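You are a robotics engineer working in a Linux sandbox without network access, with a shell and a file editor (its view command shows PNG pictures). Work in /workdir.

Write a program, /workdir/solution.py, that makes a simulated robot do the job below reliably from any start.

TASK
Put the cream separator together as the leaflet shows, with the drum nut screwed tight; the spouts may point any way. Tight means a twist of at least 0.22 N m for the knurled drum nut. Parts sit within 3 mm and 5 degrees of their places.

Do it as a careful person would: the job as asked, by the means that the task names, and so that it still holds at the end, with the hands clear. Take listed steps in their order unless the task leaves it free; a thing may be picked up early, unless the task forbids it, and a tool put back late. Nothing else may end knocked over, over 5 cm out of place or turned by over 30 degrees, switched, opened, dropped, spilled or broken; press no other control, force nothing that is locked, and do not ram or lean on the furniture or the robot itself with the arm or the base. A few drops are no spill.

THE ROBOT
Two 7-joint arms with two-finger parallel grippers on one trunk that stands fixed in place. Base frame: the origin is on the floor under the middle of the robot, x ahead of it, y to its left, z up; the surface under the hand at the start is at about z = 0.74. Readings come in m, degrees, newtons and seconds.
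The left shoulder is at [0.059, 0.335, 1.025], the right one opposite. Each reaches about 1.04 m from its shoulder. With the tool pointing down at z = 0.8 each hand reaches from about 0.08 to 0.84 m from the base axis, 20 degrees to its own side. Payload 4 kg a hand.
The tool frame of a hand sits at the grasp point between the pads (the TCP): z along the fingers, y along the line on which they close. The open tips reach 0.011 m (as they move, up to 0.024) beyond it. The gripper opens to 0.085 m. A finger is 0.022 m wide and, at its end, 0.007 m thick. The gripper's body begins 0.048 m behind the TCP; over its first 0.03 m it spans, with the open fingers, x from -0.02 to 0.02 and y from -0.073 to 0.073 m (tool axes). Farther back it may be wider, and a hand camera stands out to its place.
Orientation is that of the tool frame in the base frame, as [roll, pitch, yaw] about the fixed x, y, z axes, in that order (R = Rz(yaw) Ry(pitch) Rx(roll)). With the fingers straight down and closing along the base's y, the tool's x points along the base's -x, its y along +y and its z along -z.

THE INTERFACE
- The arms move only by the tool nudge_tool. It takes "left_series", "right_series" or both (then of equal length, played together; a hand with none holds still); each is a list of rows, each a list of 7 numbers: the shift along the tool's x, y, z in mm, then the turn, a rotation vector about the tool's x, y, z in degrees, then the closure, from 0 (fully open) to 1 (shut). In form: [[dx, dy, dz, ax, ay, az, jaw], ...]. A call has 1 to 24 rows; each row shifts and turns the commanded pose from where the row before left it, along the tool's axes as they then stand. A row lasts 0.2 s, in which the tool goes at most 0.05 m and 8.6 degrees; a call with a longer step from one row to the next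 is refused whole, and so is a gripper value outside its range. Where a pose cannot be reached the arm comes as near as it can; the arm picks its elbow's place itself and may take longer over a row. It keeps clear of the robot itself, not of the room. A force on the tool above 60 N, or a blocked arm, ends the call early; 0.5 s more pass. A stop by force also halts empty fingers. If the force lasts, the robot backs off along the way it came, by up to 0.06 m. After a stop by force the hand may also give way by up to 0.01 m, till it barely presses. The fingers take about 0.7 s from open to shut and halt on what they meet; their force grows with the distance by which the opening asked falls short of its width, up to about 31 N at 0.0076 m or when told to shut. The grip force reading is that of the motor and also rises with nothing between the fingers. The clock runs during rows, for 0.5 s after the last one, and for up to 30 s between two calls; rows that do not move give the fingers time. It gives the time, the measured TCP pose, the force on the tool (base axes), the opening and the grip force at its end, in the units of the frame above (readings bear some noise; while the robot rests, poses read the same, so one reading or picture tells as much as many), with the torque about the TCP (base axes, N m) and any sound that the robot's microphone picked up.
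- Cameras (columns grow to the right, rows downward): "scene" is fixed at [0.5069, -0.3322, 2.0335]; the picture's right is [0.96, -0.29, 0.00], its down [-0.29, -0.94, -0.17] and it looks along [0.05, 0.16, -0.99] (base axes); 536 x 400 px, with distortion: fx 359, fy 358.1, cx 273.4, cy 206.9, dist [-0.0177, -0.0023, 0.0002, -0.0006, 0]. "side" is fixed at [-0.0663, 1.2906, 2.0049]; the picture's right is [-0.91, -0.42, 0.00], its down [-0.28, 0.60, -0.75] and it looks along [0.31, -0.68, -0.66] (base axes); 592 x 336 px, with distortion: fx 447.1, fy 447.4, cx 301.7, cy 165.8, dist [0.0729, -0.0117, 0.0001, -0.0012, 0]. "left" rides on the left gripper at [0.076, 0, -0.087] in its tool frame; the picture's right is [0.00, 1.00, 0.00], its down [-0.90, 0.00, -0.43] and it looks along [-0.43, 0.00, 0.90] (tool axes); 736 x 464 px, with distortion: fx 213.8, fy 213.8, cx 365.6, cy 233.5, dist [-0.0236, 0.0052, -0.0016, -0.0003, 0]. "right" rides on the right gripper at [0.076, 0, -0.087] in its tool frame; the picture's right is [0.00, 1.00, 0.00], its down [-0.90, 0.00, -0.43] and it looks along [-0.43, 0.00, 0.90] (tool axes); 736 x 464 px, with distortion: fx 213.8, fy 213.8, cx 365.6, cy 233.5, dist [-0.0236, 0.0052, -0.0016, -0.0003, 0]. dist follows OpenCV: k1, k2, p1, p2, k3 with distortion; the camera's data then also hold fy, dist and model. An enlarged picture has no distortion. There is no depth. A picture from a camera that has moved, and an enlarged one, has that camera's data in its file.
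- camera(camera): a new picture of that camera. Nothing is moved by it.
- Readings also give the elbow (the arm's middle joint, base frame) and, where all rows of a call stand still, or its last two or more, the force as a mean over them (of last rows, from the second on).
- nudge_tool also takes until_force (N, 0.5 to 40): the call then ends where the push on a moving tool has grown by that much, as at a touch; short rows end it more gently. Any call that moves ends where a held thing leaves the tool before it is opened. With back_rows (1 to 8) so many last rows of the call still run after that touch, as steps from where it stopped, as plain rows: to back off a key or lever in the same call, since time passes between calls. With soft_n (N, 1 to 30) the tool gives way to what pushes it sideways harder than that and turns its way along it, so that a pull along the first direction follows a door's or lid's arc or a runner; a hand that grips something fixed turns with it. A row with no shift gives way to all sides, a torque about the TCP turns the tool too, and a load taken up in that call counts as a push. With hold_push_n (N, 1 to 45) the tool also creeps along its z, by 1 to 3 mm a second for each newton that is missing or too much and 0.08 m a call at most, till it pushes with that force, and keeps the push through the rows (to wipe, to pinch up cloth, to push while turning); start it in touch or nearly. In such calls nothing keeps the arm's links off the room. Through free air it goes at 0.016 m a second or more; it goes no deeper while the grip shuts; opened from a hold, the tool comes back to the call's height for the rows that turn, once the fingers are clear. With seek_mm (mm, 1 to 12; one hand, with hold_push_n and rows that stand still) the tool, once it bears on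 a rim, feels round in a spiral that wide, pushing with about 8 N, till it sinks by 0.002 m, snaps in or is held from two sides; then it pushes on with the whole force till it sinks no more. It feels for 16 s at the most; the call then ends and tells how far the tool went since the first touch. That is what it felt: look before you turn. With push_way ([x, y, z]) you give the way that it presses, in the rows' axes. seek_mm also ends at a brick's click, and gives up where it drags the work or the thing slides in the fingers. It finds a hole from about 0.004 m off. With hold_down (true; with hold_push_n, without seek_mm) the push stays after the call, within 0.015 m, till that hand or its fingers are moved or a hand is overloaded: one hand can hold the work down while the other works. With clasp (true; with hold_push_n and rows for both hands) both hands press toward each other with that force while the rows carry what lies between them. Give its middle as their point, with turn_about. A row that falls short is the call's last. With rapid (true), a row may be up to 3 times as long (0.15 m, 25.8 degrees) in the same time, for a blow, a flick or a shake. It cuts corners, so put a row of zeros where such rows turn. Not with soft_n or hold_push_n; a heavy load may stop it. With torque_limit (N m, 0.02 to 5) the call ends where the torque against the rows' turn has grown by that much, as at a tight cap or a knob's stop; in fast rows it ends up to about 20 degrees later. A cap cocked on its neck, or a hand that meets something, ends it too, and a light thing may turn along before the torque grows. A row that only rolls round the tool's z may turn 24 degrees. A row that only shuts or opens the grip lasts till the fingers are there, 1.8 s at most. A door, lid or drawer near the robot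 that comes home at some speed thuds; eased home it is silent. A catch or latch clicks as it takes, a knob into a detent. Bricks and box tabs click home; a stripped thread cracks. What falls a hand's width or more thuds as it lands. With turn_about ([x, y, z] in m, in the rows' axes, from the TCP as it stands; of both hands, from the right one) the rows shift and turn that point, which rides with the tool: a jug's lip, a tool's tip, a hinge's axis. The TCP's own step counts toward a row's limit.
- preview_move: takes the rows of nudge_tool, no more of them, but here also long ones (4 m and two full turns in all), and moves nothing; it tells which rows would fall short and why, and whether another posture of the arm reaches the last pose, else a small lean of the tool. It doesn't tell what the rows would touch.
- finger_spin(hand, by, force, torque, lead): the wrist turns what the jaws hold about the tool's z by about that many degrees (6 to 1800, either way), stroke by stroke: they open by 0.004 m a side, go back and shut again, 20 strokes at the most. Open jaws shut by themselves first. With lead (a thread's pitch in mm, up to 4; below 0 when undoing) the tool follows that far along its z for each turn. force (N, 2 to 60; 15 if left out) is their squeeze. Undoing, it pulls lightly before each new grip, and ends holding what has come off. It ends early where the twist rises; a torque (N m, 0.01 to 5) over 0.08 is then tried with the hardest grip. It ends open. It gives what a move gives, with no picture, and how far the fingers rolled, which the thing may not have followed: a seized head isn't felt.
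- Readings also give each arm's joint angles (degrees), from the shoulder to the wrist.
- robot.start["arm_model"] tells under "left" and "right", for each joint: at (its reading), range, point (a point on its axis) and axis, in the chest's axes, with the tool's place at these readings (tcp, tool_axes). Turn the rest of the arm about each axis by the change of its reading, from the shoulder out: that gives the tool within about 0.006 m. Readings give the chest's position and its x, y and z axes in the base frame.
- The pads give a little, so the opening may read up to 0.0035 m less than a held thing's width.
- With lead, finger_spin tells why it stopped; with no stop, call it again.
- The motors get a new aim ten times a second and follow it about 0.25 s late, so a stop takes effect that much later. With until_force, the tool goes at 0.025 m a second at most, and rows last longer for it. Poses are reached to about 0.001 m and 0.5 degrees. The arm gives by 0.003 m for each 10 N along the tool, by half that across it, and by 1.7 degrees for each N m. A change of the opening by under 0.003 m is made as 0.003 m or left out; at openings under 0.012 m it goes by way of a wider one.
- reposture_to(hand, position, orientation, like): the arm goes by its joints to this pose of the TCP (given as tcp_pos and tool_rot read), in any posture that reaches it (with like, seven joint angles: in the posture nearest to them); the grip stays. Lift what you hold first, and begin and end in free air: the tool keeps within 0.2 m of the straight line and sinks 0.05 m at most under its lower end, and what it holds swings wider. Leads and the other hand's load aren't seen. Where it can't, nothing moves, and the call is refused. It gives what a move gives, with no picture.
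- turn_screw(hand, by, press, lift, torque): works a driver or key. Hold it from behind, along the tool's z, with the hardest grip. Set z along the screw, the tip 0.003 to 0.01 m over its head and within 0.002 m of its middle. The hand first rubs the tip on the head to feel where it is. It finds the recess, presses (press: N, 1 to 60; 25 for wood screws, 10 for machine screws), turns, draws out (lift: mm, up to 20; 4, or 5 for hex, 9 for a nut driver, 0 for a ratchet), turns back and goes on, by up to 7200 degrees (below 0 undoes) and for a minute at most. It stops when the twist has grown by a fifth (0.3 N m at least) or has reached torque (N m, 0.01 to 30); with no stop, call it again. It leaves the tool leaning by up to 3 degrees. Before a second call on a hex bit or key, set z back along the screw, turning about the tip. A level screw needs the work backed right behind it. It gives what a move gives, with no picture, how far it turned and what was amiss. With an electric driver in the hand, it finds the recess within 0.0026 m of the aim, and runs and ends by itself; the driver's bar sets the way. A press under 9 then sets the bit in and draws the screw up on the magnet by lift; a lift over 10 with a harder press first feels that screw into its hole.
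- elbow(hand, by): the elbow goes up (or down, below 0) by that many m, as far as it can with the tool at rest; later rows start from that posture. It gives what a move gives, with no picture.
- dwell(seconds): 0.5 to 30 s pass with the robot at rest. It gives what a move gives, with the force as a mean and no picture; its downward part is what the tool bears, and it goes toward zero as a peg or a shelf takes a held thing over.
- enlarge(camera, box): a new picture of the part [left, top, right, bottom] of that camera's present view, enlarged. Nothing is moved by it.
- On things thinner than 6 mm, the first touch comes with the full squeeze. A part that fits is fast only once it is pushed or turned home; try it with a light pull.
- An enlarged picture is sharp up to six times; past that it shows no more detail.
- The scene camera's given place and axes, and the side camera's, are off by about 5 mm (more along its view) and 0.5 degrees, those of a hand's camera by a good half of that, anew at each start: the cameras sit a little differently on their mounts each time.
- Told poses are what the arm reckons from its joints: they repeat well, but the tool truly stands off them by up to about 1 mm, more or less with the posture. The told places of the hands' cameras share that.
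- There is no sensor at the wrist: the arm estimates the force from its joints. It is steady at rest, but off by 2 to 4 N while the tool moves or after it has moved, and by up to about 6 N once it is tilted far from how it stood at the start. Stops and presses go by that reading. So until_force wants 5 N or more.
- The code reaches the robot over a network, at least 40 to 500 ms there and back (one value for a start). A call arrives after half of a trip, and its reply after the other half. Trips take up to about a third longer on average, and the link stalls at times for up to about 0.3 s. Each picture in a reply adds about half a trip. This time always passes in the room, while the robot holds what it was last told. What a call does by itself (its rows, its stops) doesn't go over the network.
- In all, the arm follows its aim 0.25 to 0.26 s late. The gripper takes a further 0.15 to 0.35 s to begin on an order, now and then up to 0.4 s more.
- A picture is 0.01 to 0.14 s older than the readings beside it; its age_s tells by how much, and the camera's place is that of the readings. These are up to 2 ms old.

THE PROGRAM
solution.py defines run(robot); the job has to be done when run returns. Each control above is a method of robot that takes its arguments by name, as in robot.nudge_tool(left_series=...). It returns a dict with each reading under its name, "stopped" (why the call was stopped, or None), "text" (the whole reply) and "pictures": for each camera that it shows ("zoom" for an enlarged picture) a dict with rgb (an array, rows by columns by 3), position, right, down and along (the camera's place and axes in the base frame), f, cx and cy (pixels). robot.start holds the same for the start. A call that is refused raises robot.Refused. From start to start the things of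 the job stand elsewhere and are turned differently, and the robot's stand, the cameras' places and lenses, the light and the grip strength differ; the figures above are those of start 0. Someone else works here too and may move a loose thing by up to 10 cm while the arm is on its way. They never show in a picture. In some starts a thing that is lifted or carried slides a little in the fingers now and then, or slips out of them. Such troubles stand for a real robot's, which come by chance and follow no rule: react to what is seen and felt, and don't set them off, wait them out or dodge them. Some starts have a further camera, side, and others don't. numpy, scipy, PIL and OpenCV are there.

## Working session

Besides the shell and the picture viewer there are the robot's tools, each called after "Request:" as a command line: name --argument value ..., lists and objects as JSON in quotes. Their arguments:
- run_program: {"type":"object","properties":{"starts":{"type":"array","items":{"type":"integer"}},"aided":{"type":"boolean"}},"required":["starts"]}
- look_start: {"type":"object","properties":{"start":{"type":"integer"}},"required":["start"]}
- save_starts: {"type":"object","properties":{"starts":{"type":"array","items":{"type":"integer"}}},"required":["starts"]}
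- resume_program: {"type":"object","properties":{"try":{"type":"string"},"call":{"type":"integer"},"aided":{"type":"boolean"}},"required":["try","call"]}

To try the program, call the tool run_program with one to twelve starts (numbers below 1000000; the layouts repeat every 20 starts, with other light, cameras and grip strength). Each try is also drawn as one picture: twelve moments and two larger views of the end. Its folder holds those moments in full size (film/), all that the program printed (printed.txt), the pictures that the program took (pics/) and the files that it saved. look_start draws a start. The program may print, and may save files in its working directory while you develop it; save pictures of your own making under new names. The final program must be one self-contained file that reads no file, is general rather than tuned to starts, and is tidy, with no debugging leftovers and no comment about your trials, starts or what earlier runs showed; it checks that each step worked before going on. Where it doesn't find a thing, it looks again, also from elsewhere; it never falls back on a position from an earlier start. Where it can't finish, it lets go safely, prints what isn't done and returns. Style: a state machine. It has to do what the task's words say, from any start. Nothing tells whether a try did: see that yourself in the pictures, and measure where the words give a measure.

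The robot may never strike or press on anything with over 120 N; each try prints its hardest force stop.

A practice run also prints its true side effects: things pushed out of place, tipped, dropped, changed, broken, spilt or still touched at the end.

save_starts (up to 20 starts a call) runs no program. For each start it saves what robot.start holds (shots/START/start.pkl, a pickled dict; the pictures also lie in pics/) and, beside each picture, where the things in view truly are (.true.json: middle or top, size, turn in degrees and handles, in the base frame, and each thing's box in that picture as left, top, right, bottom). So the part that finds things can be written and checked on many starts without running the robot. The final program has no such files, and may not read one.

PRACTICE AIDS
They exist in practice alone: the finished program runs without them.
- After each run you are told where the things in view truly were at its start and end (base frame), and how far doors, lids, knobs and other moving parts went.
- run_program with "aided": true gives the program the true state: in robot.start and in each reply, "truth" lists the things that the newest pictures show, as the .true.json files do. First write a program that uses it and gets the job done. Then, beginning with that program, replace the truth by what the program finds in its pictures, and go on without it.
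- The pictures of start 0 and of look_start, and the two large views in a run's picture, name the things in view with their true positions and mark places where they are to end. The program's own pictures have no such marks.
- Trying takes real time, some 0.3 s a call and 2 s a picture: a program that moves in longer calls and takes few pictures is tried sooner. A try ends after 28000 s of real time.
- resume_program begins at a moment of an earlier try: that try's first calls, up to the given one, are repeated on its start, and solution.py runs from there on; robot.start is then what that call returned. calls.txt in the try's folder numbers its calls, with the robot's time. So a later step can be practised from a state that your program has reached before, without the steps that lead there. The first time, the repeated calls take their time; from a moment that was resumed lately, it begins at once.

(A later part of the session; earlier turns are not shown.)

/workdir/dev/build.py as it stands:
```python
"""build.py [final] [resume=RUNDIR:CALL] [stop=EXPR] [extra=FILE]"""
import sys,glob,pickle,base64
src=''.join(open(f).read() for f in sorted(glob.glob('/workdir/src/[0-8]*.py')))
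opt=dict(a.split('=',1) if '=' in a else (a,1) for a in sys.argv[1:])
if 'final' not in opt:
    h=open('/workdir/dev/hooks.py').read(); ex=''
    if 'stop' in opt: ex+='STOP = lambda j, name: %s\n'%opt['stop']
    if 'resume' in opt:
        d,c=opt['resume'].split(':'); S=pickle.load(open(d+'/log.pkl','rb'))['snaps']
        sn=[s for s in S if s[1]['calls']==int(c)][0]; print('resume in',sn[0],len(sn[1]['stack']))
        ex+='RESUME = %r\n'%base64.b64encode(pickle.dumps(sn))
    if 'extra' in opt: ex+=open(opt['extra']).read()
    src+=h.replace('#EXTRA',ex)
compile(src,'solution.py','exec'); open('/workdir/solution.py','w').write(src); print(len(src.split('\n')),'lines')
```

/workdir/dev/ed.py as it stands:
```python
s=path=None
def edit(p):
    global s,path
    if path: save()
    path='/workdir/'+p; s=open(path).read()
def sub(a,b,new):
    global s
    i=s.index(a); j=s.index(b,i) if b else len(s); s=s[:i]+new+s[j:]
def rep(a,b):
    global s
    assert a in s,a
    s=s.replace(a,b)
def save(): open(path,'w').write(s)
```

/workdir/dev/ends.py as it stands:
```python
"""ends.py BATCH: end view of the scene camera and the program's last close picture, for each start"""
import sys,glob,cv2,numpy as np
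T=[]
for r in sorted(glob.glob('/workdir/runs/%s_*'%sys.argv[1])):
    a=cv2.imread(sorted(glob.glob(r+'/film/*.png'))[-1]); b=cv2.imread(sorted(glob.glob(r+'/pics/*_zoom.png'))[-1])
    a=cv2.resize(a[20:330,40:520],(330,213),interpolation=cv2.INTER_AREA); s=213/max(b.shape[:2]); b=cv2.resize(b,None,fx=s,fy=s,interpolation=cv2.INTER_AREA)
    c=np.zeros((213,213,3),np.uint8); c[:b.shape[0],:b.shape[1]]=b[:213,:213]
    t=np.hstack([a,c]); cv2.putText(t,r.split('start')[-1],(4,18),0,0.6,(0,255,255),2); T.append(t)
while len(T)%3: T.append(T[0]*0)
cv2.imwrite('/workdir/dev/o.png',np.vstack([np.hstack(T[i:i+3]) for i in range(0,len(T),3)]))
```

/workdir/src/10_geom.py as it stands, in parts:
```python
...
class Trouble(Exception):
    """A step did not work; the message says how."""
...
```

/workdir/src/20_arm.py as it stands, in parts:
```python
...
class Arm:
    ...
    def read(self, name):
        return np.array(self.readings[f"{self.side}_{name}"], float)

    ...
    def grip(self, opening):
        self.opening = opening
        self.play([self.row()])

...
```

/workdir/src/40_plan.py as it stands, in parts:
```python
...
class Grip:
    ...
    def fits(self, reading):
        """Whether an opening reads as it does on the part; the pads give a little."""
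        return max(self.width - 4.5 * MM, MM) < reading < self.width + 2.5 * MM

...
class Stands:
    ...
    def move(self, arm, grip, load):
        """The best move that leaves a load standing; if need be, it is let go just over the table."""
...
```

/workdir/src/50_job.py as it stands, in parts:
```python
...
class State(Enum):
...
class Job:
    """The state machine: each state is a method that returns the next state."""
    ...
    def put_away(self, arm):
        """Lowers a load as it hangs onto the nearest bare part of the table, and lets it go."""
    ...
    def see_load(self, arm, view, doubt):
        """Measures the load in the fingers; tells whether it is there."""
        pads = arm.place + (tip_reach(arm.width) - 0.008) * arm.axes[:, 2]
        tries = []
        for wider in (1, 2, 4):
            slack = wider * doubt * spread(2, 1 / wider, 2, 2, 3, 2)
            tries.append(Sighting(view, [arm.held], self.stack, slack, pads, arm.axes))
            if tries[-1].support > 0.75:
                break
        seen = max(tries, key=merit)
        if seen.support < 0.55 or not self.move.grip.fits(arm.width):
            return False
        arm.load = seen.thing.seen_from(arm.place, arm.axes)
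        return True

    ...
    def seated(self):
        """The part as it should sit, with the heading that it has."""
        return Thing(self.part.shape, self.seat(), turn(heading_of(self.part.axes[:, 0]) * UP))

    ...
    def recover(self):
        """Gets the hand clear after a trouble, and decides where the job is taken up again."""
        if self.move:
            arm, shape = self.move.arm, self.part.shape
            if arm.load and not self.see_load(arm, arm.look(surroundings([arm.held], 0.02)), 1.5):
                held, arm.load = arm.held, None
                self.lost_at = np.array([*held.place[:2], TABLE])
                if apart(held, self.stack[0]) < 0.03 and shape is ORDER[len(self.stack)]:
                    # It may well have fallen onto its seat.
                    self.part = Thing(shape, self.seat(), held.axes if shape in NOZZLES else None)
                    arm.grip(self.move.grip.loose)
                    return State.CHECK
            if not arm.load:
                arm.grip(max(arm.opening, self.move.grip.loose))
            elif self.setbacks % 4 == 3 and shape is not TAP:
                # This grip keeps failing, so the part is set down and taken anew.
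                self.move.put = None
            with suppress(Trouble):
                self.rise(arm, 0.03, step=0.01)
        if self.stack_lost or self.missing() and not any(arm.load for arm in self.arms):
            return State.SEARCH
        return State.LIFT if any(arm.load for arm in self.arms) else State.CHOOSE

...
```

```bash
cd /workdir && cat > /tmp/e.py <<'E'
exec(open('dev/ed.py').read())
edit('src/50_job.py')
rep('''        if seen.support < 0.55 or not self.move.grip.fits(arm.width):
            return False
''','''        if seen.support < 0.48 or not self.move.grip.fits(arm.width):
            return False
''')
rep('''                held, arm.load = arm.held, None
''','''                if self.move.grip.fits(arm.width):
                    # It is felt but not seen, and has to be found anew on the table.
                    self.put_away(arm)
                    return State.SEARCH
                held, arm.load = arm.held, None
''')
save()
E
python3 /tmp/e.py; grep -n "== \(CHECK\|FIT\) 1[12]" runs/075_start229/out.txt | head -4
cat > dev/x_falseneg.py <<'E'
_confirm = Job.confirm; _once = []
def _confirm2(self, view):
    if not _once:
        _once.append(1); self.lost_at = self.seated().middle
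        raise Trouble("forced: not seen on its seat")
    return _confirm(self, view)
Job.confirm = _confirm2
E
cat > dev/x_unseen.py <<'E'
_see_load = Job.see_load; _twice = []
def _see_load2(self, arm, view, doubt):
    _twice.append(1)
    return len(_twice) > 2 and _see_load(self, arm, view, doubt)
Job.see_load = _see_load2
E
C=$(grep -m1 "== CHECK 11" runs/075_start229/out.txt | grep -o "#[0-9]*" | tr -d '#'); echo $C; python3 dev/build.py resume=runs/075_start229:$C "stop=len(j.stack)>=13" extra=dev/x_falseneg.py
```

```text
280: 426.6 #190 == FIT 11 
304: 445.1 #201 == CHECK 11 
319: 463.9 #210 == FIT 12 
346: 489.8 #227 == FIT 12 
201
resume in CHECK 11
2546 lines
```

Request:
resume_program --try "075_start229" --call 201

```text
start 229: the program ran to its end; ended at 699 s after 74 calls; force stops 0; side effects: none; picture: runs/076_start229/film.png
truly, at the start (base frame, m): separator motor base middle [0.536, -0.186, 0.796], turned -179.0 degrees; drum base middle [0.431, -0.027, 0.787], turned 166.0 degrees; brass distributor middle [0.296, -0.093, 0.768], turned -121.0 degrees; cone disc middle [0.36, 0.339, 0.771], turned -97.0 degrees; cone disc middle [0.35, 0.251, 0.771], turned -97.0 degrees; cone disc middle [0.339, 0.164, 0.771], turned -97.0 degrees; cone disc middle [0.447, 0.328, 0.771], turned -97.0 degrees; cone disc middle [0.437, 0.241, 0.771], turned -97.0 degrees; cone disc middle [0.427, 0.154, 0.771], turned -97.0 degrees; cone disc middle [0.535, 0.318, 0.771], turned -97.0 degrees; cone disc middle [0.524, 0.231, 0.771], turned -97.0 degrees; blue parting cone middle [0.514, 0.143, 0.776], turned -97.0 degrees; drum hood middle [0.301, -0.248, 0.774], turned -100.0 degrees; white skim spout middle [0.485, -0.389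, 0.756], turned -1.0 degrees; yellow cream spout middle [0.761, -0.195, 0.756], turned -178.0 degrees; float chamber middle [0.522, -0.627, 0.774], turned -4.0 degrees
truly, at the end (base frame, m): separator motor base middle [0.536, -0.186, 0.796], turned -179.0 degrees; drum base middle [0.537, -0.186, 0.876], turned -179.0 degrees; brass distributor middle [0.537, -0.186, 0.869], turned -129.0 degrees; cone disc middle [0.538, -0.185, 0.879], turned -114.0 degrees; cone disc middle [0.537, -0.185, 0.867], turned -110.0 degrees; cone disc middle [0.538, -0.185, 0.856], turned -93.0 degrees; cone disc middle [0.538, -0.185, 0.875], turned -98.0 degrees; cone disc middle [0.537, -0.186, 0.864], turned -109.0 degrees; cone disc middle [0.538, -0.186, 0.852], turned -103.0 degrees; cone disc middle [0.538, -0.185, 0.871], turned -70.0 degrees; cone disc middle [0.538, -0.185, 0.86], turned -107.0 degrees; blue parting cone middle [0.538, -0.185, 0.888], turned -81.0 degrees; drum hood middle [0.537, -0.185, 0.875], turned -100.0 degrees; white skim spout middle [0.485, -0.389, 0.756], turned -1.0 degrees; yellow cream spout middle [0.761, -0.195, 0.756], turned -178.0 degrees; float chamber middle [0.522, -0.627, 0.774], turned -4.0 degrees
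Setback at 446 s: forced: not seen on its seat.
Setback at 648 s: the drum hood is not where it was.
stack 13 ['#203 forced: not seen on its seat', '#253 the drum hood is not where it was']
```

```bash
cd /workdir && grep -v "^ *[0-9.]* #[0-9]* *\. " runs/076_start229/out.txt | cut -c1-150 | tail -32; python3 dev/build.py resume=runs/075_start229:190 "stop=len(j.stack)>=13" extra=dev/x_unseen.py
```

```text
 445.1 #201 == CHECK 11 
 446.5 #203 == RECOVER 11 
 446.5 #203 TROUBLE 1 forced: not seen on its seat
 449.6 #205 == SEARCH 11 
 642.6 #251 missing [] cpu 85.3
 642.6 #251 tap [ 589 -287  753] t93
 642.6 #251 == CHOOSE 12 
 642.6 #251 == TAKE 12 drum hood at [ 299.61 -247.69  740.  ] tilt 0 right cost 1.50 lean -20 take 20 w75 h33 put 20
 647.6 #253    see drum hood 1 sup 0.17 n 16 [-2.92 17.47 -0.36  0.    0.    0.  ]
 647.6 #253    see drum hood 1 sup 0.11 n 10 [ 6.07 -5.07 -5.11 15.77  3.4   0.  ]
 647.6 #253 == RECOVER 12 
 647.6 #253 TROUBLE 1 the drum hood is not where it was
 650.8 #255 == SEARCH 12 
 661.7 #259 missing [] cpu 6.9
 661.7 #259 drum hood [ 342 -290  739]
 661.7 #259 == CHOOSE 12 
 661.7 #259 == TAKE 12 drum hood at [ 342.29 -290.37  738.95] tilt 0 right cost 1.38 lean -10 take 10 w75 h33 put 10
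 671.2 #262    see drum hood 1 sup 0.85 n 78 [ 0.03 -0.02  1.82  0.    0.    0.  ]
 674.6 #264    see drum hood 1 sup 0.78 n 36 [0.02 0.09 2.   0.   0.   0.  ]
 677.0 #265 == LIFT 12 
 678.6 #266 == CARRY 12 
 685.8 #268 == FIT 12 
 685.8 #269    see drum hood 1 sup 0.95 n 35 [-0.82  0.   -0.15 -0.21  2.59 -0.67]
 685.8 #269    see parting cone 12 sup 0.74 n 295 [-0.05 -0.13  0.25  0.    0.    0.  ]
 691.0 #271    see drum hood 1 sup 0.95 n 36 [ 0.16 -0.02 -0.14  0.09 -0.01 -0.  ]
 691.0 #271    see parting cone 12 sup 0.80 n 129 [0.02 0.12 0.23 0.   0.   0.  ]
 696.9 #273 == CHECK 12 
 698.2 #275    see parting cone 12 sup 0.87 n 158 [ 0.07 -0.12  0.01  0.    0.    0.  ]
 698.2 #275    see drum hood 1 sup 0.91 n 70 [ 0.14  0.03  0.15  0.11 -0.74  0.  ]
 698.2 #275 == CHOOSE 13 
resume in FIT 11
2544 lines
```

Request:
resume_program --try "075_start229" --call 190

```text
start 229: the program ran to its end; ended at 507 s after 38 calls; force stops 0; side effects: none; picture: runs/077_start229/film.png
truly, at the start (base frame, m): separator motor base middle [0.536, -0.186, 0.796], turned -179.0 degrees; drum base middle [0.431, -0.027, 0.787], turned 166.0 degrees; brass distributor middle [0.296, -0.093, 0.768], turned -121.0 degrees; cone disc middle [0.36, 0.339, 0.771], turned -97.0 degrees; cone disc middle [0.35, 0.251, 0.771], turned -97.0 degrees; cone disc middle [0.339, 0.164, 0.771], turned -97.0 degrees; cone disc middle [0.447, 0.328, 0.771], turned -97.0 degrees; cone disc middle [0.437, 0.241, 0.771], turned -97.0 degrees; cone disc middle [0.427, 0.154, 0.771], turned -97.0 degrees; cone disc middle [0.535, 0.318, 0.771], turned -97.0 degrees; cone disc middle [0.524, 0.231, 0.771], turned -97.0 degrees; blue parting cone middle [0.514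, 0.143, 0.776], turned -97.0 degrees; drum hood middle [0.301, -0.248, 0.774], turned -100.0 degrees; white skim spout middle [0.485, -0.389, 0.756], turned -1.0 degrees; yellow cream spout middle [0.761, -0.195, 0.756], turned -178.0 degrees; float chamber middle [0.522, -0.627, 0.774], turned -4.0 degrees
truly, at the end (base frame, m): separator motor base middle [0.536, -0.186, 0.796], turned -179.0 degrees; drum base middle [0.536, -0.186, 0.876], turned -179.0 degrees; brass distributor middle [0.536, -0.186, 0.869], turned -128.0 degrees; cone disc middle [0.537, -0.186, 0.879], turned -114.0 degrees; cone disc middle [0.536, -0.185, 0.867], turned -110.0 degrees; cone disc middle [0.537, -0.186, 0.856], turned -93.0 degrees; cone disc middle [0.536, -0.186, 0.875], turned -98.0 degrees; cone disc middle [0.536, -0.186, 0.864], turned -109.0 degrees; cone disc middle [0.536, -0.186, 0.852], turned -103.0 degrees; cone disc middle [0.536, -0.186, 0.871], turned -69.0 degrees; cone disc middle [0.537, -0.186, 0.86], turned -107.0 degrees; blue parting cone middle [0.537, -0.186, 0.888], turned -117.0 degrees; drum hood middle [0.536, -0.186, 0.875], turned -100.0 degrees; white skim spout middle [0.485, -0.389, 0.756], turned -1.0 degrees; yellow cream spout middle [0.761, -0.195, 0.756], turned -178.0 degrees; float chamber middle [0.522, -0.627, 0.774], turned -4.0 degrees
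Setback at 427 s: the parting cone is not seen in the fingers.
stack 13 ['#191 the parting cone is not seen in the fingers']
```

```bash
cd /workdir && awk 'length>111{print FILENAME": "FNR": "$0}' src/*.py; rm -rf backup/src_n && cp -r src backup/src_n && python3 dev/build.py final && cp solution.py backup/final_n.py && grep -n "print(\|open(\|pickle\|truth" solution.py
```

```text
2433 lines
1625:                print(f"Setback at {self.readings['t']:.0f} s: {trouble}.")
2425:            print(f"Not put together: {', '.join(names)}. Last trouble: {self.trouble}.")
2427:            print(f"The separator is put together; the drum nut took at least {self.twist:.2f} N m.")
```

Request:
run_program --starts '[236,237,238,239,240,241,242,243,244,245,246,247]'

```text
start 236: the program ran to its end; ended at 914 s after 450 calls; force stops 0; side effects: none; picture: runs/078_start236/film.png
truly, at the start (base frame, m): separator motor base middle [0.47, -0.239, 0.796], turned -93.0 degrees; drum base middle [0.301, -0.045, 0.787], turned -72.0 degrees; brass distributor middle [0.3, -0.15, 0.768], turned -90.0 degrees; cone disc middle [0.396, 0.273, 0.771], turned -100.0 degrees; cone disc middle [0.381, 0.186, 0.771], turned -100.0 degrees; cone disc middle [0.366, 0.1, 0.771], turned -100.0 degrees; cone disc middle [0.482, 0.258, 0.771], turned -100.0 degrees; cone disc middle [0.468, 0.172, 0.771], turned -100.0 degrees; cone disc middle [0.453, 0.085, 0.771], turned -100.0 degrees; cone disc middle [0.569, 0.244, 0.771], turned -100.0 degrees; cone disc middle [0.554, 0.157, 0.771], turned -100.0 degrees; blue parting cone middle [0.54, 0.07, 0.776], turned -100.0 degrees; drum hood middle [0.31, -0.291, 0.774], turned -45.0 degrees; white skim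 spout middle [0.32, -0.465, 0.756], turned -3.0 degrees; yellow cream spout middle [0.696, -0.317, 0.756], turned -22.0 degrees; float chamber middle [0.485, -0.548, 0.774], turned -89.0 degrees
truly, at the end (base frame, m): separator motor base middle [0.47, -0.239, 0.796], turned -93.0 degrees; drum base middle [0.47, -0.239, 0.875], turned -97.0 degrees; brass distributor middle [0.471, -0.239, 0.869], turned -99.0 degrees; cone disc middle [0.471, -0.239, 0.879], turned -125.0 degrees; cone disc middle [0.471, -0.239, 0.867], turned -112.0 degrees; cone disc middle [0.47, -0.239, 0.856], turned -108.0 degrees; cone disc middle [0.471, -0.239, 0.875], turned -124.0 degrees; cone disc middle [0.471, -0.238, 0.864], turned -109.0 degrees; cone disc middle [0.47, -0.238, 0.852], turned -112.0 degrees; cone disc middle [0.471, -0.239, 0.871], turned -97.0 degrees; cone disc middle [0.47, -0.239, 0.86], turned -105.0 degrees; blue parting cone middle [0.472, -0.239, 0.888], turned -98.0 degrees; drum hood middle [0.471, -0.24, 0.875], turned -52.0 degrees; white skim spout middle [0.487, -0.265, 0.862], turned 33.0 degrees; yellow cream spout middle [0.461, -0.26, 0.888], turned -23.0 degrees; float chamber middle [0.47, -0.239, 0.932], turned -91.0 degrees
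Setback at 711 s: the cream spout is not where it was.
The separator is put together; the drum nut took at least 0.33 N m.

start 237: the program ran to its end; ended at 567 s after 181 calls; force stops 0; side effects: none; picture: runs/078_start237/film.png
truly, at the start (base frame, m): separator motor base middle [0.48, -0.2, 0.796], turned -90.0 degrees; drum base middle [0.317, -0.048, 0.787], turned -108.0 degrees; brass distributor middle [0.282, -0.148, 0.768], turned -93.0 degrees; cone disc middle [0.282, 0.244, 0.771], turned -89.0 degrees; cone disc middle [0.283, 0.156, 0.771], turned -89.0 degrees; cone disc middle [0.284, 0.068, 0.771], turned -89.0 degrees; cone disc middle [0.37, 0.245, 0.771], turned -89.0 degrees; cone disc middle [0.371, 0.157, 0.771], turned -89.0 degrees; cone disc middle [0.372, 0.069, 0.771], turned -89.0 degrees; cone disc middle [0.458, 0.246, 0.771], turned -89.0 degrees; cone disc middle [0.459, 0.158, 0.771], turned -89.0 degrees; blue parting cone middle [0.46, 0.07, 0.776], turned -89.0 degrees; drum hood middle [0.292, -0.234, 0.774], turned 5.0 degrees; white skim spout middle [0.341, -0.484, 0.756], turned 170.0 degrees; yellow cream spout middle [0.539, -0.427, 0.756], turned 179.0 degrees; float chamber middle [0.542, -0.607, 0.774], turned 90.0 degrees
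truly, at the end (base frame, m): separator motor base middle [0.48, -0.2, 0.796], turned -90.0 degrees; drum base middle [0.48, -0.2, 0.876], turned -91.0 degrees; brass distributor middle [0.331, -0.178, 0.758], turned -148.0 degrees; cone disc middle [0.282, 0.244, 0.771], turned -89.0 degrees; cone disc middle [0.283, 0.156, 0.771], turned -89.0 degrees; cone disc middle [0.284, 0.068, 0.771], turned -89.0 degrees; cone disc middle [0.37, 0.245, 0.771], turned -89.0 degrees; cone disc middle [0.371, 0.157, 0.771], turned -89.0 degrees; cone disc middle [0.372, 0.069, 0.771], turned -89.0 degrees; cone disc middle [0.458, 0.246, 0.771], turned -89.0 degrees; cone disc middle [0.459, 0.158, 0.771], turned -89.0 degrees; blue parting cone middle [0.46, 0.07, 0.776], turned -89.0 degrees; drum hood middle [0.292, -0.234, 0.774], turned 5.0 degrees; white skim spout middle [0.341, -0.484, 0.756], turned 170.0 degrees; yellow cream spout middle [0.539, -0.427, 0.756], turned 179.0 degrees; float chamber middle [0.542, -0.607, 0.774], turned 90.0 degrees
Setback at 138 s: the right arm did not get where it was sent: stopped in row 6 (right hand): the held thing left the tool; the commanded pose is now the measured one.
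Not put together: distributor, cone disc, parting cone, drum hood, drum nut, skim spout, cream spout, float chamber, float, bowl, tap. Last trouble: the right arm did not get where it was sent: stopped in row 6 (right hand): the held thing left the tool; the commanded pose is now the measured one.

start 238: the program ran to its end; ended at 945 s after 504 calls; force stops 0; side effects: none; picture: runs/078_start238/film.png
truly, at the start (base frame, m): separator motor base middle [0.768, -0.138, 0.796], turned 19.0 degrees; drum base middle [0.353, 0.019, 0.787], turned -102.0 degrees; brass distributor middle [0.36, -0.163, 0.768], turned 126.0 degrees; cone disc middle [0.373, 0.348, 0.771], turned -100.0 degrees; cone disc middle [0.357, 0.261, 0.771], turned -100.0 degrees; cone disc middle [0.342, 0.175, 0.771], turned -100.0 degrees; cone disc middle [0.459, 0.332, 0.771], turned -100.0 degrees; cone disc middle [0.444, 0.246, 0.771], turned -100.0 degrees; cone disc middle [0.428, 0.159, 0.771], turned -100.0 degrees; cone disc middle [0.546, 0.317, 0.771], turned -100.0 degrees; cone disc middle [0.53, 0.23, 0.771], turned -100.0 degrees; blue parting cone middle [0.515, 0.143, 0.776], turned -100.0 degrees; drum hood middle [0.516, -0.192, 0.774], turned 6.0 degrees; white skim spout middle [0.377, -0.474, 0.756], turned -2.0 degrees; yellow cream spout middle [0.592, -0.356, 0.756], turned 88.0 degrees; float chamber middle [0.547, -0.52, 0.774], turned -102.0 degrees
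truly, at the end (base frame, m): separator motor base middle [0.768, -0.138, 0.796], turned 19.0 degrees; drum base middle [0.768, -0.138, 0.875], turned -75.0 degrees; brass distributor middle [0.768, -0.137, 0.869], turned 63.0 degrees; cone disc middle [0.767, -0.137, 0.879], turned -136.0 degrees; cone disc middle [0.767, -0.138, 0.875], turned -114.0 degrees; cone disc middle [0.767, -0.137, 0.867], turned -99.0 degrees; cone disc middle [0.767, -0.137, 0.871], turned -105.0 degrees; cone disc middle [0.767, -0.138, 0.86], turned -117.0 degrees; cone disc middle [0.767, -0.137, 0.856], turned -98.0 degrees; cone disc middle [0.767, -0.137, 0.864], turned -105.0 degrees; cone disc middle [0.768, -0.137, 0.852], turned -118.0 degrees; blue parting cone middle [0.767, -0.137, 0.888], turned -104.0 degrees; drum hood middle [0.767, -0.138, 0.875], turned 52.0 degrees; white skim spout middle [0.768, -0.168, 0.862], turned -3.0 degrees; yellow cream spout middle [0.789, -0.15, 0.888], turned 62.0 degrees; float chamber middle [0.768, -0.139, 0.932], turned -103.0 degrees
The separator is put together; the drum nut took at least 0.30 N m.

start 239: the program ran to its end; ended at 925 s after 427 calls; force stops 0; side effects: none; picture: runs/078_start239/film.png
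truly, at the start (base frame, m): separator motor base middle [0.527, -0.165, 0.796], turned -167.0 degrees; drum base middle [0.378, 0.048, 0.787], turned -84.0 degrees; brass distributor middle [0.327, -0.058, 0.768], turned 0.0 degrees; cone disc middle [0.372, 0.338, 0.771], turned -90.0 degrees; cone disc middle [0.372, 0.25, 0.771], turned -90.0 degrees; cone disc middle [0.372, 0.162, 0.771], turned -90.0 degrees; cone disc middle [0.46, 0.338, 0.771], turned -90.0 degrees; cone disc middle [0.46, 0.25, 0.771], turned -90.0 degrees; cone disc middle [0.46, 0.162, 0.771], turned -90.0 degrees; cone disc middle [0.548, 0.338, 0.771], turned -90.0 degrees; cone disc middle [0.548, 0.25, 0.771], turned -90.0 degrees; blue parting cone middle [0.548, 0.162, 0.776], turned -90.0 degrees; drum hood middle [0.325, -0.243, 0.774], turned 15.0 degrees; white skim spout middle [0.337, -0.507, 0.756], turned -30.0 degrees; yellow cream spout middle [0.784, -0.157, 0.756], turned 136.0 degrees; float chamber middle [0.554, -0.512, 0.774], turned -81.0 degrees
truly, at the end (base frame, m): separator motor base middle [0.527, -0.165, 0.796], turned -167.0 degrees; drum base middle [0.527, -0.165, 0.875], turned -81.0 degrees; brass distributor middle [0.527, -0.165, 0.869], turned -4.0 degrees; cone disc middle [0.528, -0.166, 0.879], turned -129.0 degrees; cone disc middle [0.528, -0.165, 0.867], turned -96.0 degrees; cone disc middle [0.528, -0.165, 0.856], turned -97.0 degrees; cone disc middle [0.529, -0.166, 0.875], turned -93.0 degrees; cone disc middle [0.528, -0.165, 0.864], turned -106.0 degrees; cone disc middle [0.527, -0.165, 0.852], turned -96.0 degrees; cone disc middle [0.528, -0.165, 0.871], turned -75.0 degrees; cone disc middle [0.527, -0.165, 0.86], turned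 -94.0 degrees; blue parting cone middle [0.528, -0.166, 0.888], turned -92.0 degrees; drum hood middle [0.528, -0.165, 0.875], turned 11.0 degrees; white skim spout middle [0.511, -0.191, 0.862], turned -32.0 degrees; yellow cream spout middle [0.548, -0.154, 0.888], turned 117.0 degrees; float chamber middle [0.527, -0.164, 0.932], turned -81.0 degrees
The separator is put together; the drum nut took at least 0.32 N m.

start 240: the program ran to its end; ended at 892 s after 468 calls; force stops 0; side effects: none; picture: runs/078_start240/film.png
truly, at the start (base frame, m): separator motor base middle [0.581, -0.125, 0.796], turned -93.0 degrees; drum base middle [0.384, 0.034, 0.787], turned -67.0 degrees; brass distributor middle [0.514, 0.076, 0.768], turned 81.0 degrees; cone disc middle [0.375, 0.357, 0.771], turned -76.0 degrees; cone disc middle [0.396, 0.272, 0.771], turned -76.0 degrees; cone disc middle [0.417, 0.186, 0.771], turned -76.0 degrees; cone disc middle [0.461, 0.378, 0.771], turned -76.0 degrees; cone disc middle [0.481, 0.292, 0.771], turned -76.0 degrees; cone disc middle [0.502, 0.207, 0.771], turned -76.0 degrees; cone disc middle [0.546, 0.399, 0.771], turned -76.0 degrees; cone disc middle [0.567, 0.313, 0.771], turned -76.0 degrees; blue parting cone middle [0.588, 0.228, 0.776], turned -76.0 degrees; drum hood middle [0.37, -0.082, 0.774], turned -92.0 degrees; white skim spout middle [0.408, -0.544, 0.756], turned -18.0 degrees; yellow cream spout middle [0.643, -0.301, 0.756], turned 93.0 degrees; float chamber middle [0.613, -0.483, 0.774], turned -90.0 degrees
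truly, at the end (base frame, m): separator motor base middle [0.581, -0.125, 0.796], turned -93.0 degrees; drum base middle [0.581, -0.125, 0.875], turned -97.0 degrees; brass distributor middle [0.581, -0.125, 0.869], turned 77.0 degrees; cone disc middle [0.58, -0.125, 0.875], turned -93.0 degrees; cone disc middle [0.58, -0.126, 0.864], turned -91.0 degrees; cone disc middle [0.581, -0.125, 0.856], turned -80.0 degrees; cone disc middle [0.581, -0.125, 0.871], turned -75.0 degrees; cone disc middle [0.581, -0.126, 0.86], turned -86.0 degrees; cone disc middle [0.581, -0.126, 0.852], turned -77.0 degrees; cone disc middle [0.581, -0.126, 0.879], turned -81.0 degrees; cone disc middle [0.581, -0.125, 0.867], turned -73.0 degrees; blue parting cone middle [0.581, -0.126, 0.888], turned -81.0 degrees; drum hood middle [0.58, -0.126, 0.875], turned -106.0 degrees; white skim spout middle [0.557, -0.143, 0.862], turned -52.0 degrees; yellow cream spout middle [0.603, -0.131, 0.888], turned 77.0 degrees; float chamber middle [0.581, -0.126, 0.932], turned -90.0 degrees
The separator is put together; the drum nut took at least 0.26 N m.

start 241: the program ran to its end; ended at 881 s after 456 calls; force stops 0; side effects: none; picture: runs/078_start241/film.png
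truly, at the start (base frame, m): separator motor base middle [0.53, -0.05, 0.796], turned -90.0 degrees; drum base middle [0.419, 0.115, 0.787], turned 30.0 degrees; brass distributor middle [0.396, -0.217, 0.768], turned 97.0 degrees; cone disc middle [0.412, 0.431, 0.771], turned -84.0 degrees; cone disc middle [0.421, 0.343, 0.771], turned -84.0 degrees; cone disc middle [0.43, 0.255, 0.771], turned -84.0 degrees; cone disc middle [0.5, 0.439, 0.771], turned -84.0 degrees; cone disc middle [0.509, 0.352, 0.771], turned -84.0 degrees; cone disc middle [0.518, 0.264, 0.771], turned -84.0 degrees; cone disc middle [0.588, 0.448, 0.771], turned -84.0 degrees; cone disc middle [0.596, 0.361, 0.771], turned -84.0 degrees; blue parting cone middle [0.605, 0.273, 0.776], turned -84.0 degrees; drum hood middle [0.36, -0.008, 0.774], turned 179.0 degrees; white skim spout middle [0.337, -0.379, 0.756], turned 174.0 degrees; yellow cream spout middle [0.642, -0.275, 0.756], turned 74.0 degrees; float chamber middle [0.524, -0.484, 0.774], turned -55.0 degrees
truly, at the end (base frame, m): separator motor base middle [0.53, -0.05, 0.796], turned -90.0 degrees; drum base middle [0.53, -0.05, 0.875], turned -4.0 degrees; brass distributor middle [0.53, -0.05, 0.869], turned 105.0 degrees; cone disc middle [0.53, -0.05, 0.875], turned -89.0 degrees; cone disc middle [0.53, -0.05, 0.864], turned -88.0 degrees; cone disc middle [0.53, -0.05, 0.856], turned -87.0 degrees; cone disc middle [0.53, -0.05, 0.871], turned -94.0 degrees; cone disc middle [0.53, -0.05, 0.86], turned -88.0 degrees; cone disc middle [0.53, -0.049, 0.852], turned -86.0 degrees; cone disc middle [0.53, -0.05, 0.879], turned -118.0 degrees; cone disc middle [0.53, -0.049, 0.867], turned -88.0 degrees; blue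 parting cone middle [0.529, -0.05, 0.888], turned -89.0 degrees; drum hood middle [0.53, -0.05, 0.875], turned 176.0 degrees; white skim spout middle [0.526, -0.02, 0.862], turned -172.0 degrees; yellow cream spout middle [0.548, -0.063, 0.888], turned 53.0 degrees; float chamber middle [0.53, -0.05, 0.932], turned -51.0 degrees
The separator is put together; the drum nut took at least 0.30 N m.

start 242: the program ran to its end; ended at 994 s after 436 calls; force stops 0; side effects: none; picture: runs/078_start242/film.png
truly, at the start (base frame, m): separator motor base middle [0.58, -0.15, 0.796], turned -90.0 degrees; drum base middle [0.377, -0.012, 0.787], turned -94.0 degrees; brass distributor middle [0.407, -0.098, 0.768], turned -92.0 degrees; cone disc middle [0.436, 0.281, 0.771], turned -61.0 degrees; cone disc middle [0.479, 0.204, 0.771], turned -61.0 degrees; cone disc middle [0.522, 0.127, 0.771], turned -61.0 degrees; cone disc middle [0.513, 0.323, 0.771], turned -61.0 degrees; cone disc middle [0.556, 0.247, 0.771], turned -61.0 degrees; cone disc middle [0.599, 0.17, 0.771], turned -61.0 degrees; cone disc middle [0.59, 0.366, 0.771], turned -61.0 degrees; cone disc middle [0.633, 0.289, 0.771], turned -61.0 degrees; blue parting cone middle [0.675, 0.212, 0.776], turned -61.0 degrees; drum hood middle [0.39, -0.225, 0.774], turned 105.0 degrees; white skim spout middle [0.399, -0.388, 0.756], turned 175.0 degrees; yellow cream spout middle [0.596, -0.33, 0.756], turned 91.0 degrees; float chamber middle [0.602, -0.482, 0.774], turned -95.0 degrees
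truly, at the end (base frame, m): separator motor base middle [0.58, -0.15, 0.796], turned -90.0 degrees; drum base middle [0.58, -0.15, 0.875], turned -94.0 degrees; brass distributor middle [0.581, -0.15, 0.869], turned -90.0 degrees; cone disc middle [0.582, -0.15, 0.871], turned -73.0 degrees; cone disc middle [0.581, -0.149, 0.86], turned -64.0 degrees; cone disc middle [0.581, -0.149, 0.852], turned -68.0 degrees; cone disc middle [0.581, -0.149, 0.875], turned -72.0 degrees; cone disc middle [0.582, -0.15, 0.864], turned -60.0 degrees; cone disc middle [0.582, -0.149, 0.856], turned -72.0 degrees; cone disc middle [0.581, -0.149, 0.879], turned -66.0 degrees; cone disc middle [0.582, -0.15, 0.867], turned -81.0 degrees; blue parting cone middle [0.581, -0.149, 0.888], turned -73.0 degrees; drum hood middle [0.581, -0.15, 0.875], turned 103.0 degrees; white skim spout middle [0.584, -0.119, 0.862], turned 171.0 degrees; yellow cream spout middle [0.601, -0.138, 0.888], turned 118.0 degrees; float chamber middle [0.581, -0.149, 0.932], turned -94.0 degrees
Setback at 863 s: the right arm did not get where it was sent: stopped in row 16 (right hand): the held thing left the tool; the commanded pose is now the measured one.
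The separator is put together; the drum nut took at least 0.28 N m.

start 243: the program ran to its end; ended at 876 s after 439 calls; force stops 0; side effects: none; picture: runs/078_start243/film.png
truly, at the start (base frame, m): separator motor base middle [0.613, -0.205, 0.796], turned -5.0 degrees; drum base middle [0.444, -0.022, 0.787], turned -97.0 degrees; brass distributor middle [0.596, -0.381, 0.768], turned 150.0 degrees; cone disc middle [0.421, 0.282, 0.771], turned -86.0 degrees; cone disc middle [0.427, 0.194, 0.771], turned -86.0 degrees; cone disc middle [0.433, 0.106, 0.771], turned -86.0 degrees; cone disc middle [0.509, 0.288, 0.771], turned -86.0 degrees; cone disc middle [0.515, 0.2, 0.771], turned -86.0 degrees; cone disc middle [0.521, 0.112, 0.771], turned -86.0 degrees; cone disc middle [0.597, 0.294, 0.771], turned -86.0 degrees; cone disc middle [0.603, 0.206, 0.771], turned -86.0 degrees; blue parting cone middle [0.609, 0.118, 0.776], turned -86.0 degrees; drum hood middle [0.387, -0.282, 0.774], turned 107.0 degrees; white skim spout middle [0.393, -0.541, 0.756], turned 147.0 degrees; yellow cream spout middle [0.856, -0.595, 0.756], turned 34.0 degrees; float chamber middle [0.593, -0.644, 0.774], turned 102.0 degrees
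truly, at the end (base frame, m): separator motor base middle [0.613, -0.205, 0.796], turned -5.0 degrees; drum base middle [0.613, -0.205, 0.875], turned -99.0 degrees; brass distributor middle [0.614, -0.205, 0.869], turned 146.0 degrees; cone disc middle [0.615, -0.206, 0.879], turned -119.0 degrees; cone disc middle [0.614, -0.205, 0.867], turned -89.0 degrees; cone disc middle [0.615, -0.205, 0.856], turned -80.0 degrees; cone disc middle [0.614, -0.206, 0.875], turned -100.0 degrees; cone disc middle [0.614, -0.205, 0.864], turned -102.0 degrees; cone disc middle [0.615, -0.205, 0.852], turned -88.0 degrees; cone disc middle [0.615, -0.205, 0.871], turned -82.0 degrees; cone disc middle [0.614, -0.205, 0.86], turned -97.0 degrees; blue parting cone middle [0.614, -0.205, 0.888], turned -89.0 degrees; drum hood middle [0.614, -0.205, 0.875], turned 106.0 degrees; white skim spout middle [0.598, -0.179, 0.862], turned -151.0 degrees; yellow cream spout middle [0.625, -0.225, 0.888], turned 31.0 degrees; float chamber middle [0.614, -0.205, 0.932], turned 100.0 degrees
Setback at 766 s: the bowl is not where it was.
Setback at 795 s: the right arm did not get where it was sent: stopped in row 7 (right hand): the held thing left the tool; the commanded pose is now the measured one.
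The separator is put together; the drum nut took at least 0.30 N m.

start 244: the program ran to its end; ended at 886 s after 433 calls; force stops 0; side effects: none; picture: runs/078_start244/film.png
truly, at the start (base frame, m): separator motor base middle [0.58, -0.25, 0.796], turned -90.0 degrees; drum base middle [0.382, -0.082, 0.787], turned -89.0 degrees; brass distributor middle [0.428, -0.19, 0.768], turned 99.0 degrees; cone disc middle [0.513, 0.162, 0.771], turned -88.0 degrees; cone disc middle [0.517, 0.074, 0.771], turned -88.0 degrees; cone disc middle [0.52, -0.014, 0.771], turned -88.0 degrees; cone disc middle [0.601, 0.166, 0.771], turned -88.0 degrees; cone disc middle [0.605, 0.078, 0.771], turned -88.0 degrees; cone disc middle [0.608, -0.01, 0.771], turned -88.0 degrees; cone disc middle [0.689, 0.17, 0.771], turned -88.0 degrees; cone disc middle [0.693, 0.082, 0.771], turned -88.0 degrees; blue parting cone middle [0.696, -0.006, 0.776], turned -88.0 degrees; drum hood middle [0.412, -0.29, 0.774], turned -172.0 degrees; white skim spout middle [0.387, -0.509, 0.756], turned -166.0 degrees; yellow cream spout middle [0.784, -0.369, 0.756], turned 172.0 degrees; float chamber middle [0.578, -0.663, 0.774], turned 84.0 degrees
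truly, at the end (base frame, m): separator motor base middle [0.58, -0.25, 0.796], turned -90.0 degrees; drum base middle [0.58, -0.25, 0.875], turned -94.0 degrees; brass distributor middle [0.581, -0.25, 0.869], turned 93.0 degrees; cone disc middle [0.581, -0.25, 0.875], turned -93.0 degrees; cone disc middle [0.581, -0.25, 0.864], turned -92.0 degrees; cone disc middle [0.582, -0.25, 0.856], turned -90.0 degrees; cone disc middle [0.581, -0.25, 0.871], turned -109.0 degrees; cone disc middle [0.581, -0.25, 0.86], turned -42.0 degrees; cone disc middle [0.582, -0.25, 0.852], turned -90.0 degrees; cone disc middle [0.581, -0.25, 0.879], turned -96.0 degrees; cone disc middle [0.581, -0.25, 0.867], turned -96.0 degrees; blue parting cone middle [0.581, -0.25, 0.888], turned -97.0 degrees; drum hood middle [0.581, -0.25, 0.875], turned -163.0 degrees; white skim spout middle [0.55, -0.248, 0.862], turned -95.0 degrees; yellow cream spout middle [0.592, -0.229, 0.888], turned 150.0 degrees; float chamber middle [0.58, -0.249, 0.932], turned 85.0 degrees
Setback at 204 s: the right arm did not get where it was sent: stopped in row 4 (right hand): the held thing left the tool; the commanded pose is now the measured one.
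The separator is put together; the drum nut took at least 0.30 N m.

start 245: the program ran to its end; ended at 1061 s after 506 calls; force stops 0; side effects: none; picture: runs/078_start245/film.png
truly, at the start (base frame, m): separator motor base middle [0.65, -0.274, 0.796], turned 88.0 degrees; drum base middle [0.323, -0.083, 0.787], turned -68.0 degrees; brass distributor middle [0.417, -0.194, 0.768], turned 69.0 degrees; cone disc middle [0.301, 0.254, 0.771], turned -98.0 degrees; cone disc middle [0.289, 0.167, 0.771], turned -98.0 degrees; cone disc middle [0.277, 0.079, 0.771], turned -98.0 degrees; cone disc middle [0.388, 0.241, 0.771], turned -98.0 degrees; cone disc middle [0.376, 0.154, 0.771], turned -98.0 degrees; cone disc middle [0.364, 0.067, 0.771], turned -98.0 degrees; cone disc middle [0.476, 0.229, 0.771], turned -98.0 degrees; cone disc middle [0.463, 0.142, 0.771], turned -98.0 degrees; blue parting cone middle [0.451, 0.055, 0.776], turned -98.0 degrees; drum hood middle [0.402, -0.321, 0.774], turned 116.0 degrees; white skim spout middle [0.281, -0.646, 0.756], turned 13.0 degrees; yellow cream spout middle [0.499, -0.472, 0.756], turned 87.0 degrees; float chamber middle [0.516, -0.649, 0.774], turned 16.0 degrees
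truly, at the end (base frame, m): separator motor base middle [0.65, -0.274, 0.796], turned 88.0 degrees; drum base middle [0.65, -0.274, 0.875], turned -96.0 degrees; brass distributor middle [0.65, -0.274, 0.869], turned 64.0 degrees; cone disc middle [0.649, -0.274, 0.879], turned -106.0 degrees; cone disc middle [0.65, -0.274, 0.871], turned -100.0 degrees; cone disc middle [0.651, -0.274, 0.864], turned -114.0 degrees; cone disc middle [0.65, -0.274, 0.875], turned -115.0 degrees; cone disc middle [0.651, -0.274, 0.86], turned -115.0 degrees; cone disc middle [0.651, -0.274, 0.852], turned -109.0 degrees; cone disc middle [0.65, -0.274, 0.867], turned -108.0 degrees; cone disc middle [0.651, -0.274, 0.856], turned -109.0 degrees; blue parting cone middle [0.649, -0.274, 0.888], turned -107.0 degrees; drum hood middle [0.649, -0.274, 0.875], turned 113.0 degrees; white skim spout middle [0.657, -0.303, 0.862], turned 15.0 degrees; yellow cream spout middle [0.672, -0.272, 0.888], turned 91.0 degrees; float chamber middle [0.649, -0.272, 0.932], turned 17.0 degrees
Setback at 100 s: the drum base is not where it was.
The separator is put together; the drum nut took at least 0.32 N m.

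start 246: the program ran to its end; ended at 904 s after 442 calls; force stops 0; side effects: none; picture: runs/078_start246/film.png
truly, at the start (base frame, m): separator motor base middle [0.707, -0.127, 0.796], turned -175.0 degrees; drum base middle [0.427, -0.06, 0.787], turned -73.0 degrees; brass distributor middle [0.317, -0.079, 0.768], turned -115.0 degrees; cone disc middle [0.327, 0.351, 0.771], turned -83.0 degrees; cone disc middle [0.338, 0.264, 0.771], turned -83.0 degrees; cone disc middle [0.348, 0.177, 0.771], turned -83.0 degrees; cone disc middle [0.415, 0.362, 0.771], turned -83.0 degrees; cone disc middle [0.425, 0.274, 0.771], turned -83.0 degrees; cone disc middle [0.435, 0.187, 0.771], turned -83.0 degrees; cone disc middle [0.502, 0.372, 0.771], turned -83.0 degrees; cone disc middle [0.512, 0.285, 0.771], turned -83.0 degrees; blue parting cone middle [0.523, 0.197, 0.776], turned -83.0 degrees; drum hood middle [0.427, -0.205, 0.774], turned 171.0 degrees; white skim spout middle [0.37, -0.468, 0.756], turned -177.0 degrees; yellow cream spout middle [0.582, -0.341, 0.756], turned 85.0 degrees; float chamber middle [0.534, -0.541, 0.774], turned 91.0 degrees
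truly, at the end (base frame, m): separator motor base middle [0.707, -0.127, 0.796], turned -175.0 degrees; drum base middle [0.707, -0.127, 0.875], turned -89.0 degrees; brass distributor middle [0.707, -0.128, 0.869], turned -69.0 degrees; cone disc middle [0.707, -0.128, 0.879], turned -104.0 degrees; cone disc middle [0.707, -0.128, 0.867], turned -96.0 degrees; cone disc middle [0.707, -0.128, 0.86], turned -102.0 degrees; cone disc middle [0.707, -0.127, 0.875], turned -107.0 degrees; cone disc middle [0.707, -0.128, 0.864], turned -97.0 degrees; cone disc middle [0.707, -0.128, 0.852], turned -91.0 degrees; cone disc middle [0.707, -0.128, 0.871], turned -93.0 degrees; cone disc middle [0.707, -0.128, 0.856], turned -113.0 degrees; blue parting cone middle [0.707, -0.128, 0.888], turned -84.0 degrees; drum hood middle [0.708, -0.127, 0.875], turned -121.0 degrees; white skim spout middle [0.725, -0.102, 0.862], turned 144.0 degrees; yellow cream spout middle [0.73, -0.131, 0.888], turned 79.0 degrees; float chamber middle [0.708, -0.127, 0.932], turned 167.0 degrees
Setback at 732 s: the float chamber is not where it was.
The separator is put together; the drum nut took at least 0.26 N m.

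start 247: the program ran to its end; ended at 1071 s after 452 calls; force stops 0; side effects: none; picture: runs/078_start247/film.png
truly, at the start (base frame, m): separator motor base middle [0.503, -0.212, 0.796], turned 175.0 degrees; drum base middle [0.419, -0.02, 0.787], turned -99.0 degrees; brass distributor middle [0.321, -0.163, 0.768], turned -146.0 degrees; cone disc middle [0.465, 0.303, 0.771], turned -101.0 degrees; cone disc middle [0.448, 0.216, 0.771], turned -101.0 degrees; cone disc middle [0.431, 0.13, 0.771], turned -101.0 degrees; cone disc middle [0.551, 0.286, 0.771], turned -101.0 degrees; cone disc middle [0.534, 0.2, 0.771], turned -101.0 degrees; cone disc middle [0.518, 0.113, 0.771], turned -101.0 degrees; cone disc middle [0.637, 0.27, 0.771], turned -101.0 degrees; cone disc middle [0.621, 0.183, 0.771], turned -101.0 degrees; blue parting cone middle [0.604, 0.097, 0.776], turned -101.0 degrees; drum hood middle [0.322, -0.29, 0.774], turned -78.0 degrees; white skim spout middle [0.354, -0.505, 0.756], turned 37.0 degrees; yellow cream spout middle [0.575, -0.418, 0.756], turned 94.0 degrees; float chamber middle [0.556, -0.602, 0.774], turned -88.0 degrees
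truly, at the end (base frame, m): separator motor base middle [0.571, -0.139, 0.796], turned 173.0 degrees; drum base middle [0.571, -0.139, 0.875], turned -101.0 degrees; brass distributor middle [0.571, -0.14, 0.869], turned -151.0 degrees; cone disc middle [0.57, -0.139, 0.879], turned -110.0 degrees; cone disc middle [0.571, -0.139, 0.867], turned -102.0 degrees; cone disc middle [0.571, -0.139, 0.856], turned -103.0 degrees; cone disc middle [0.57, -0.14, 0.875], turned -105.0 degrees; cone disc middle [0.57, -0.14, 0.864], turned -96.0 degrees; cone disc middle [0.571, -0.139, 0.852], turned -110.0 degrees; cone disc middle [0.57, -0.14, 0.871], turned -79.0 degrees; cone disc middle [0.57, -0.14, 0.86], turned -109.0 degrees; blue parting cone middle [0.57, -0.139, 0.888], turned -104.0 degrees; drum hood middle [0.57, -0.139, 0.875], turned -83.0 degrees; white skim spout middle [0.601, -0.133, 0.862], turned 101.0 degrees; yellow cream spout middle [0.594, -0.134, 0.888], turned 102.0 degrees; float chamber middle [0.571, -0.139, 0.932], turned -84.0 degrees
Setback at 113 s: the separator is not where it was.
Setback at 917 s: the tap is not where it was.
The separator is put together; the drum nut took at least 0.39 N m.
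```

```bash
cd /workdir && cmp solution.py backup/final_n.py && echo same; python3 dev/ends.py 078; ls runs | tail -15
```

```text
same
075_start229
076_start229
077_start229
078_start236
078_start237
078_start238
078_start239
078_start240
078_start241
078_start242
078_start243
078_start244
078_start245
078_start246
078_start247
```

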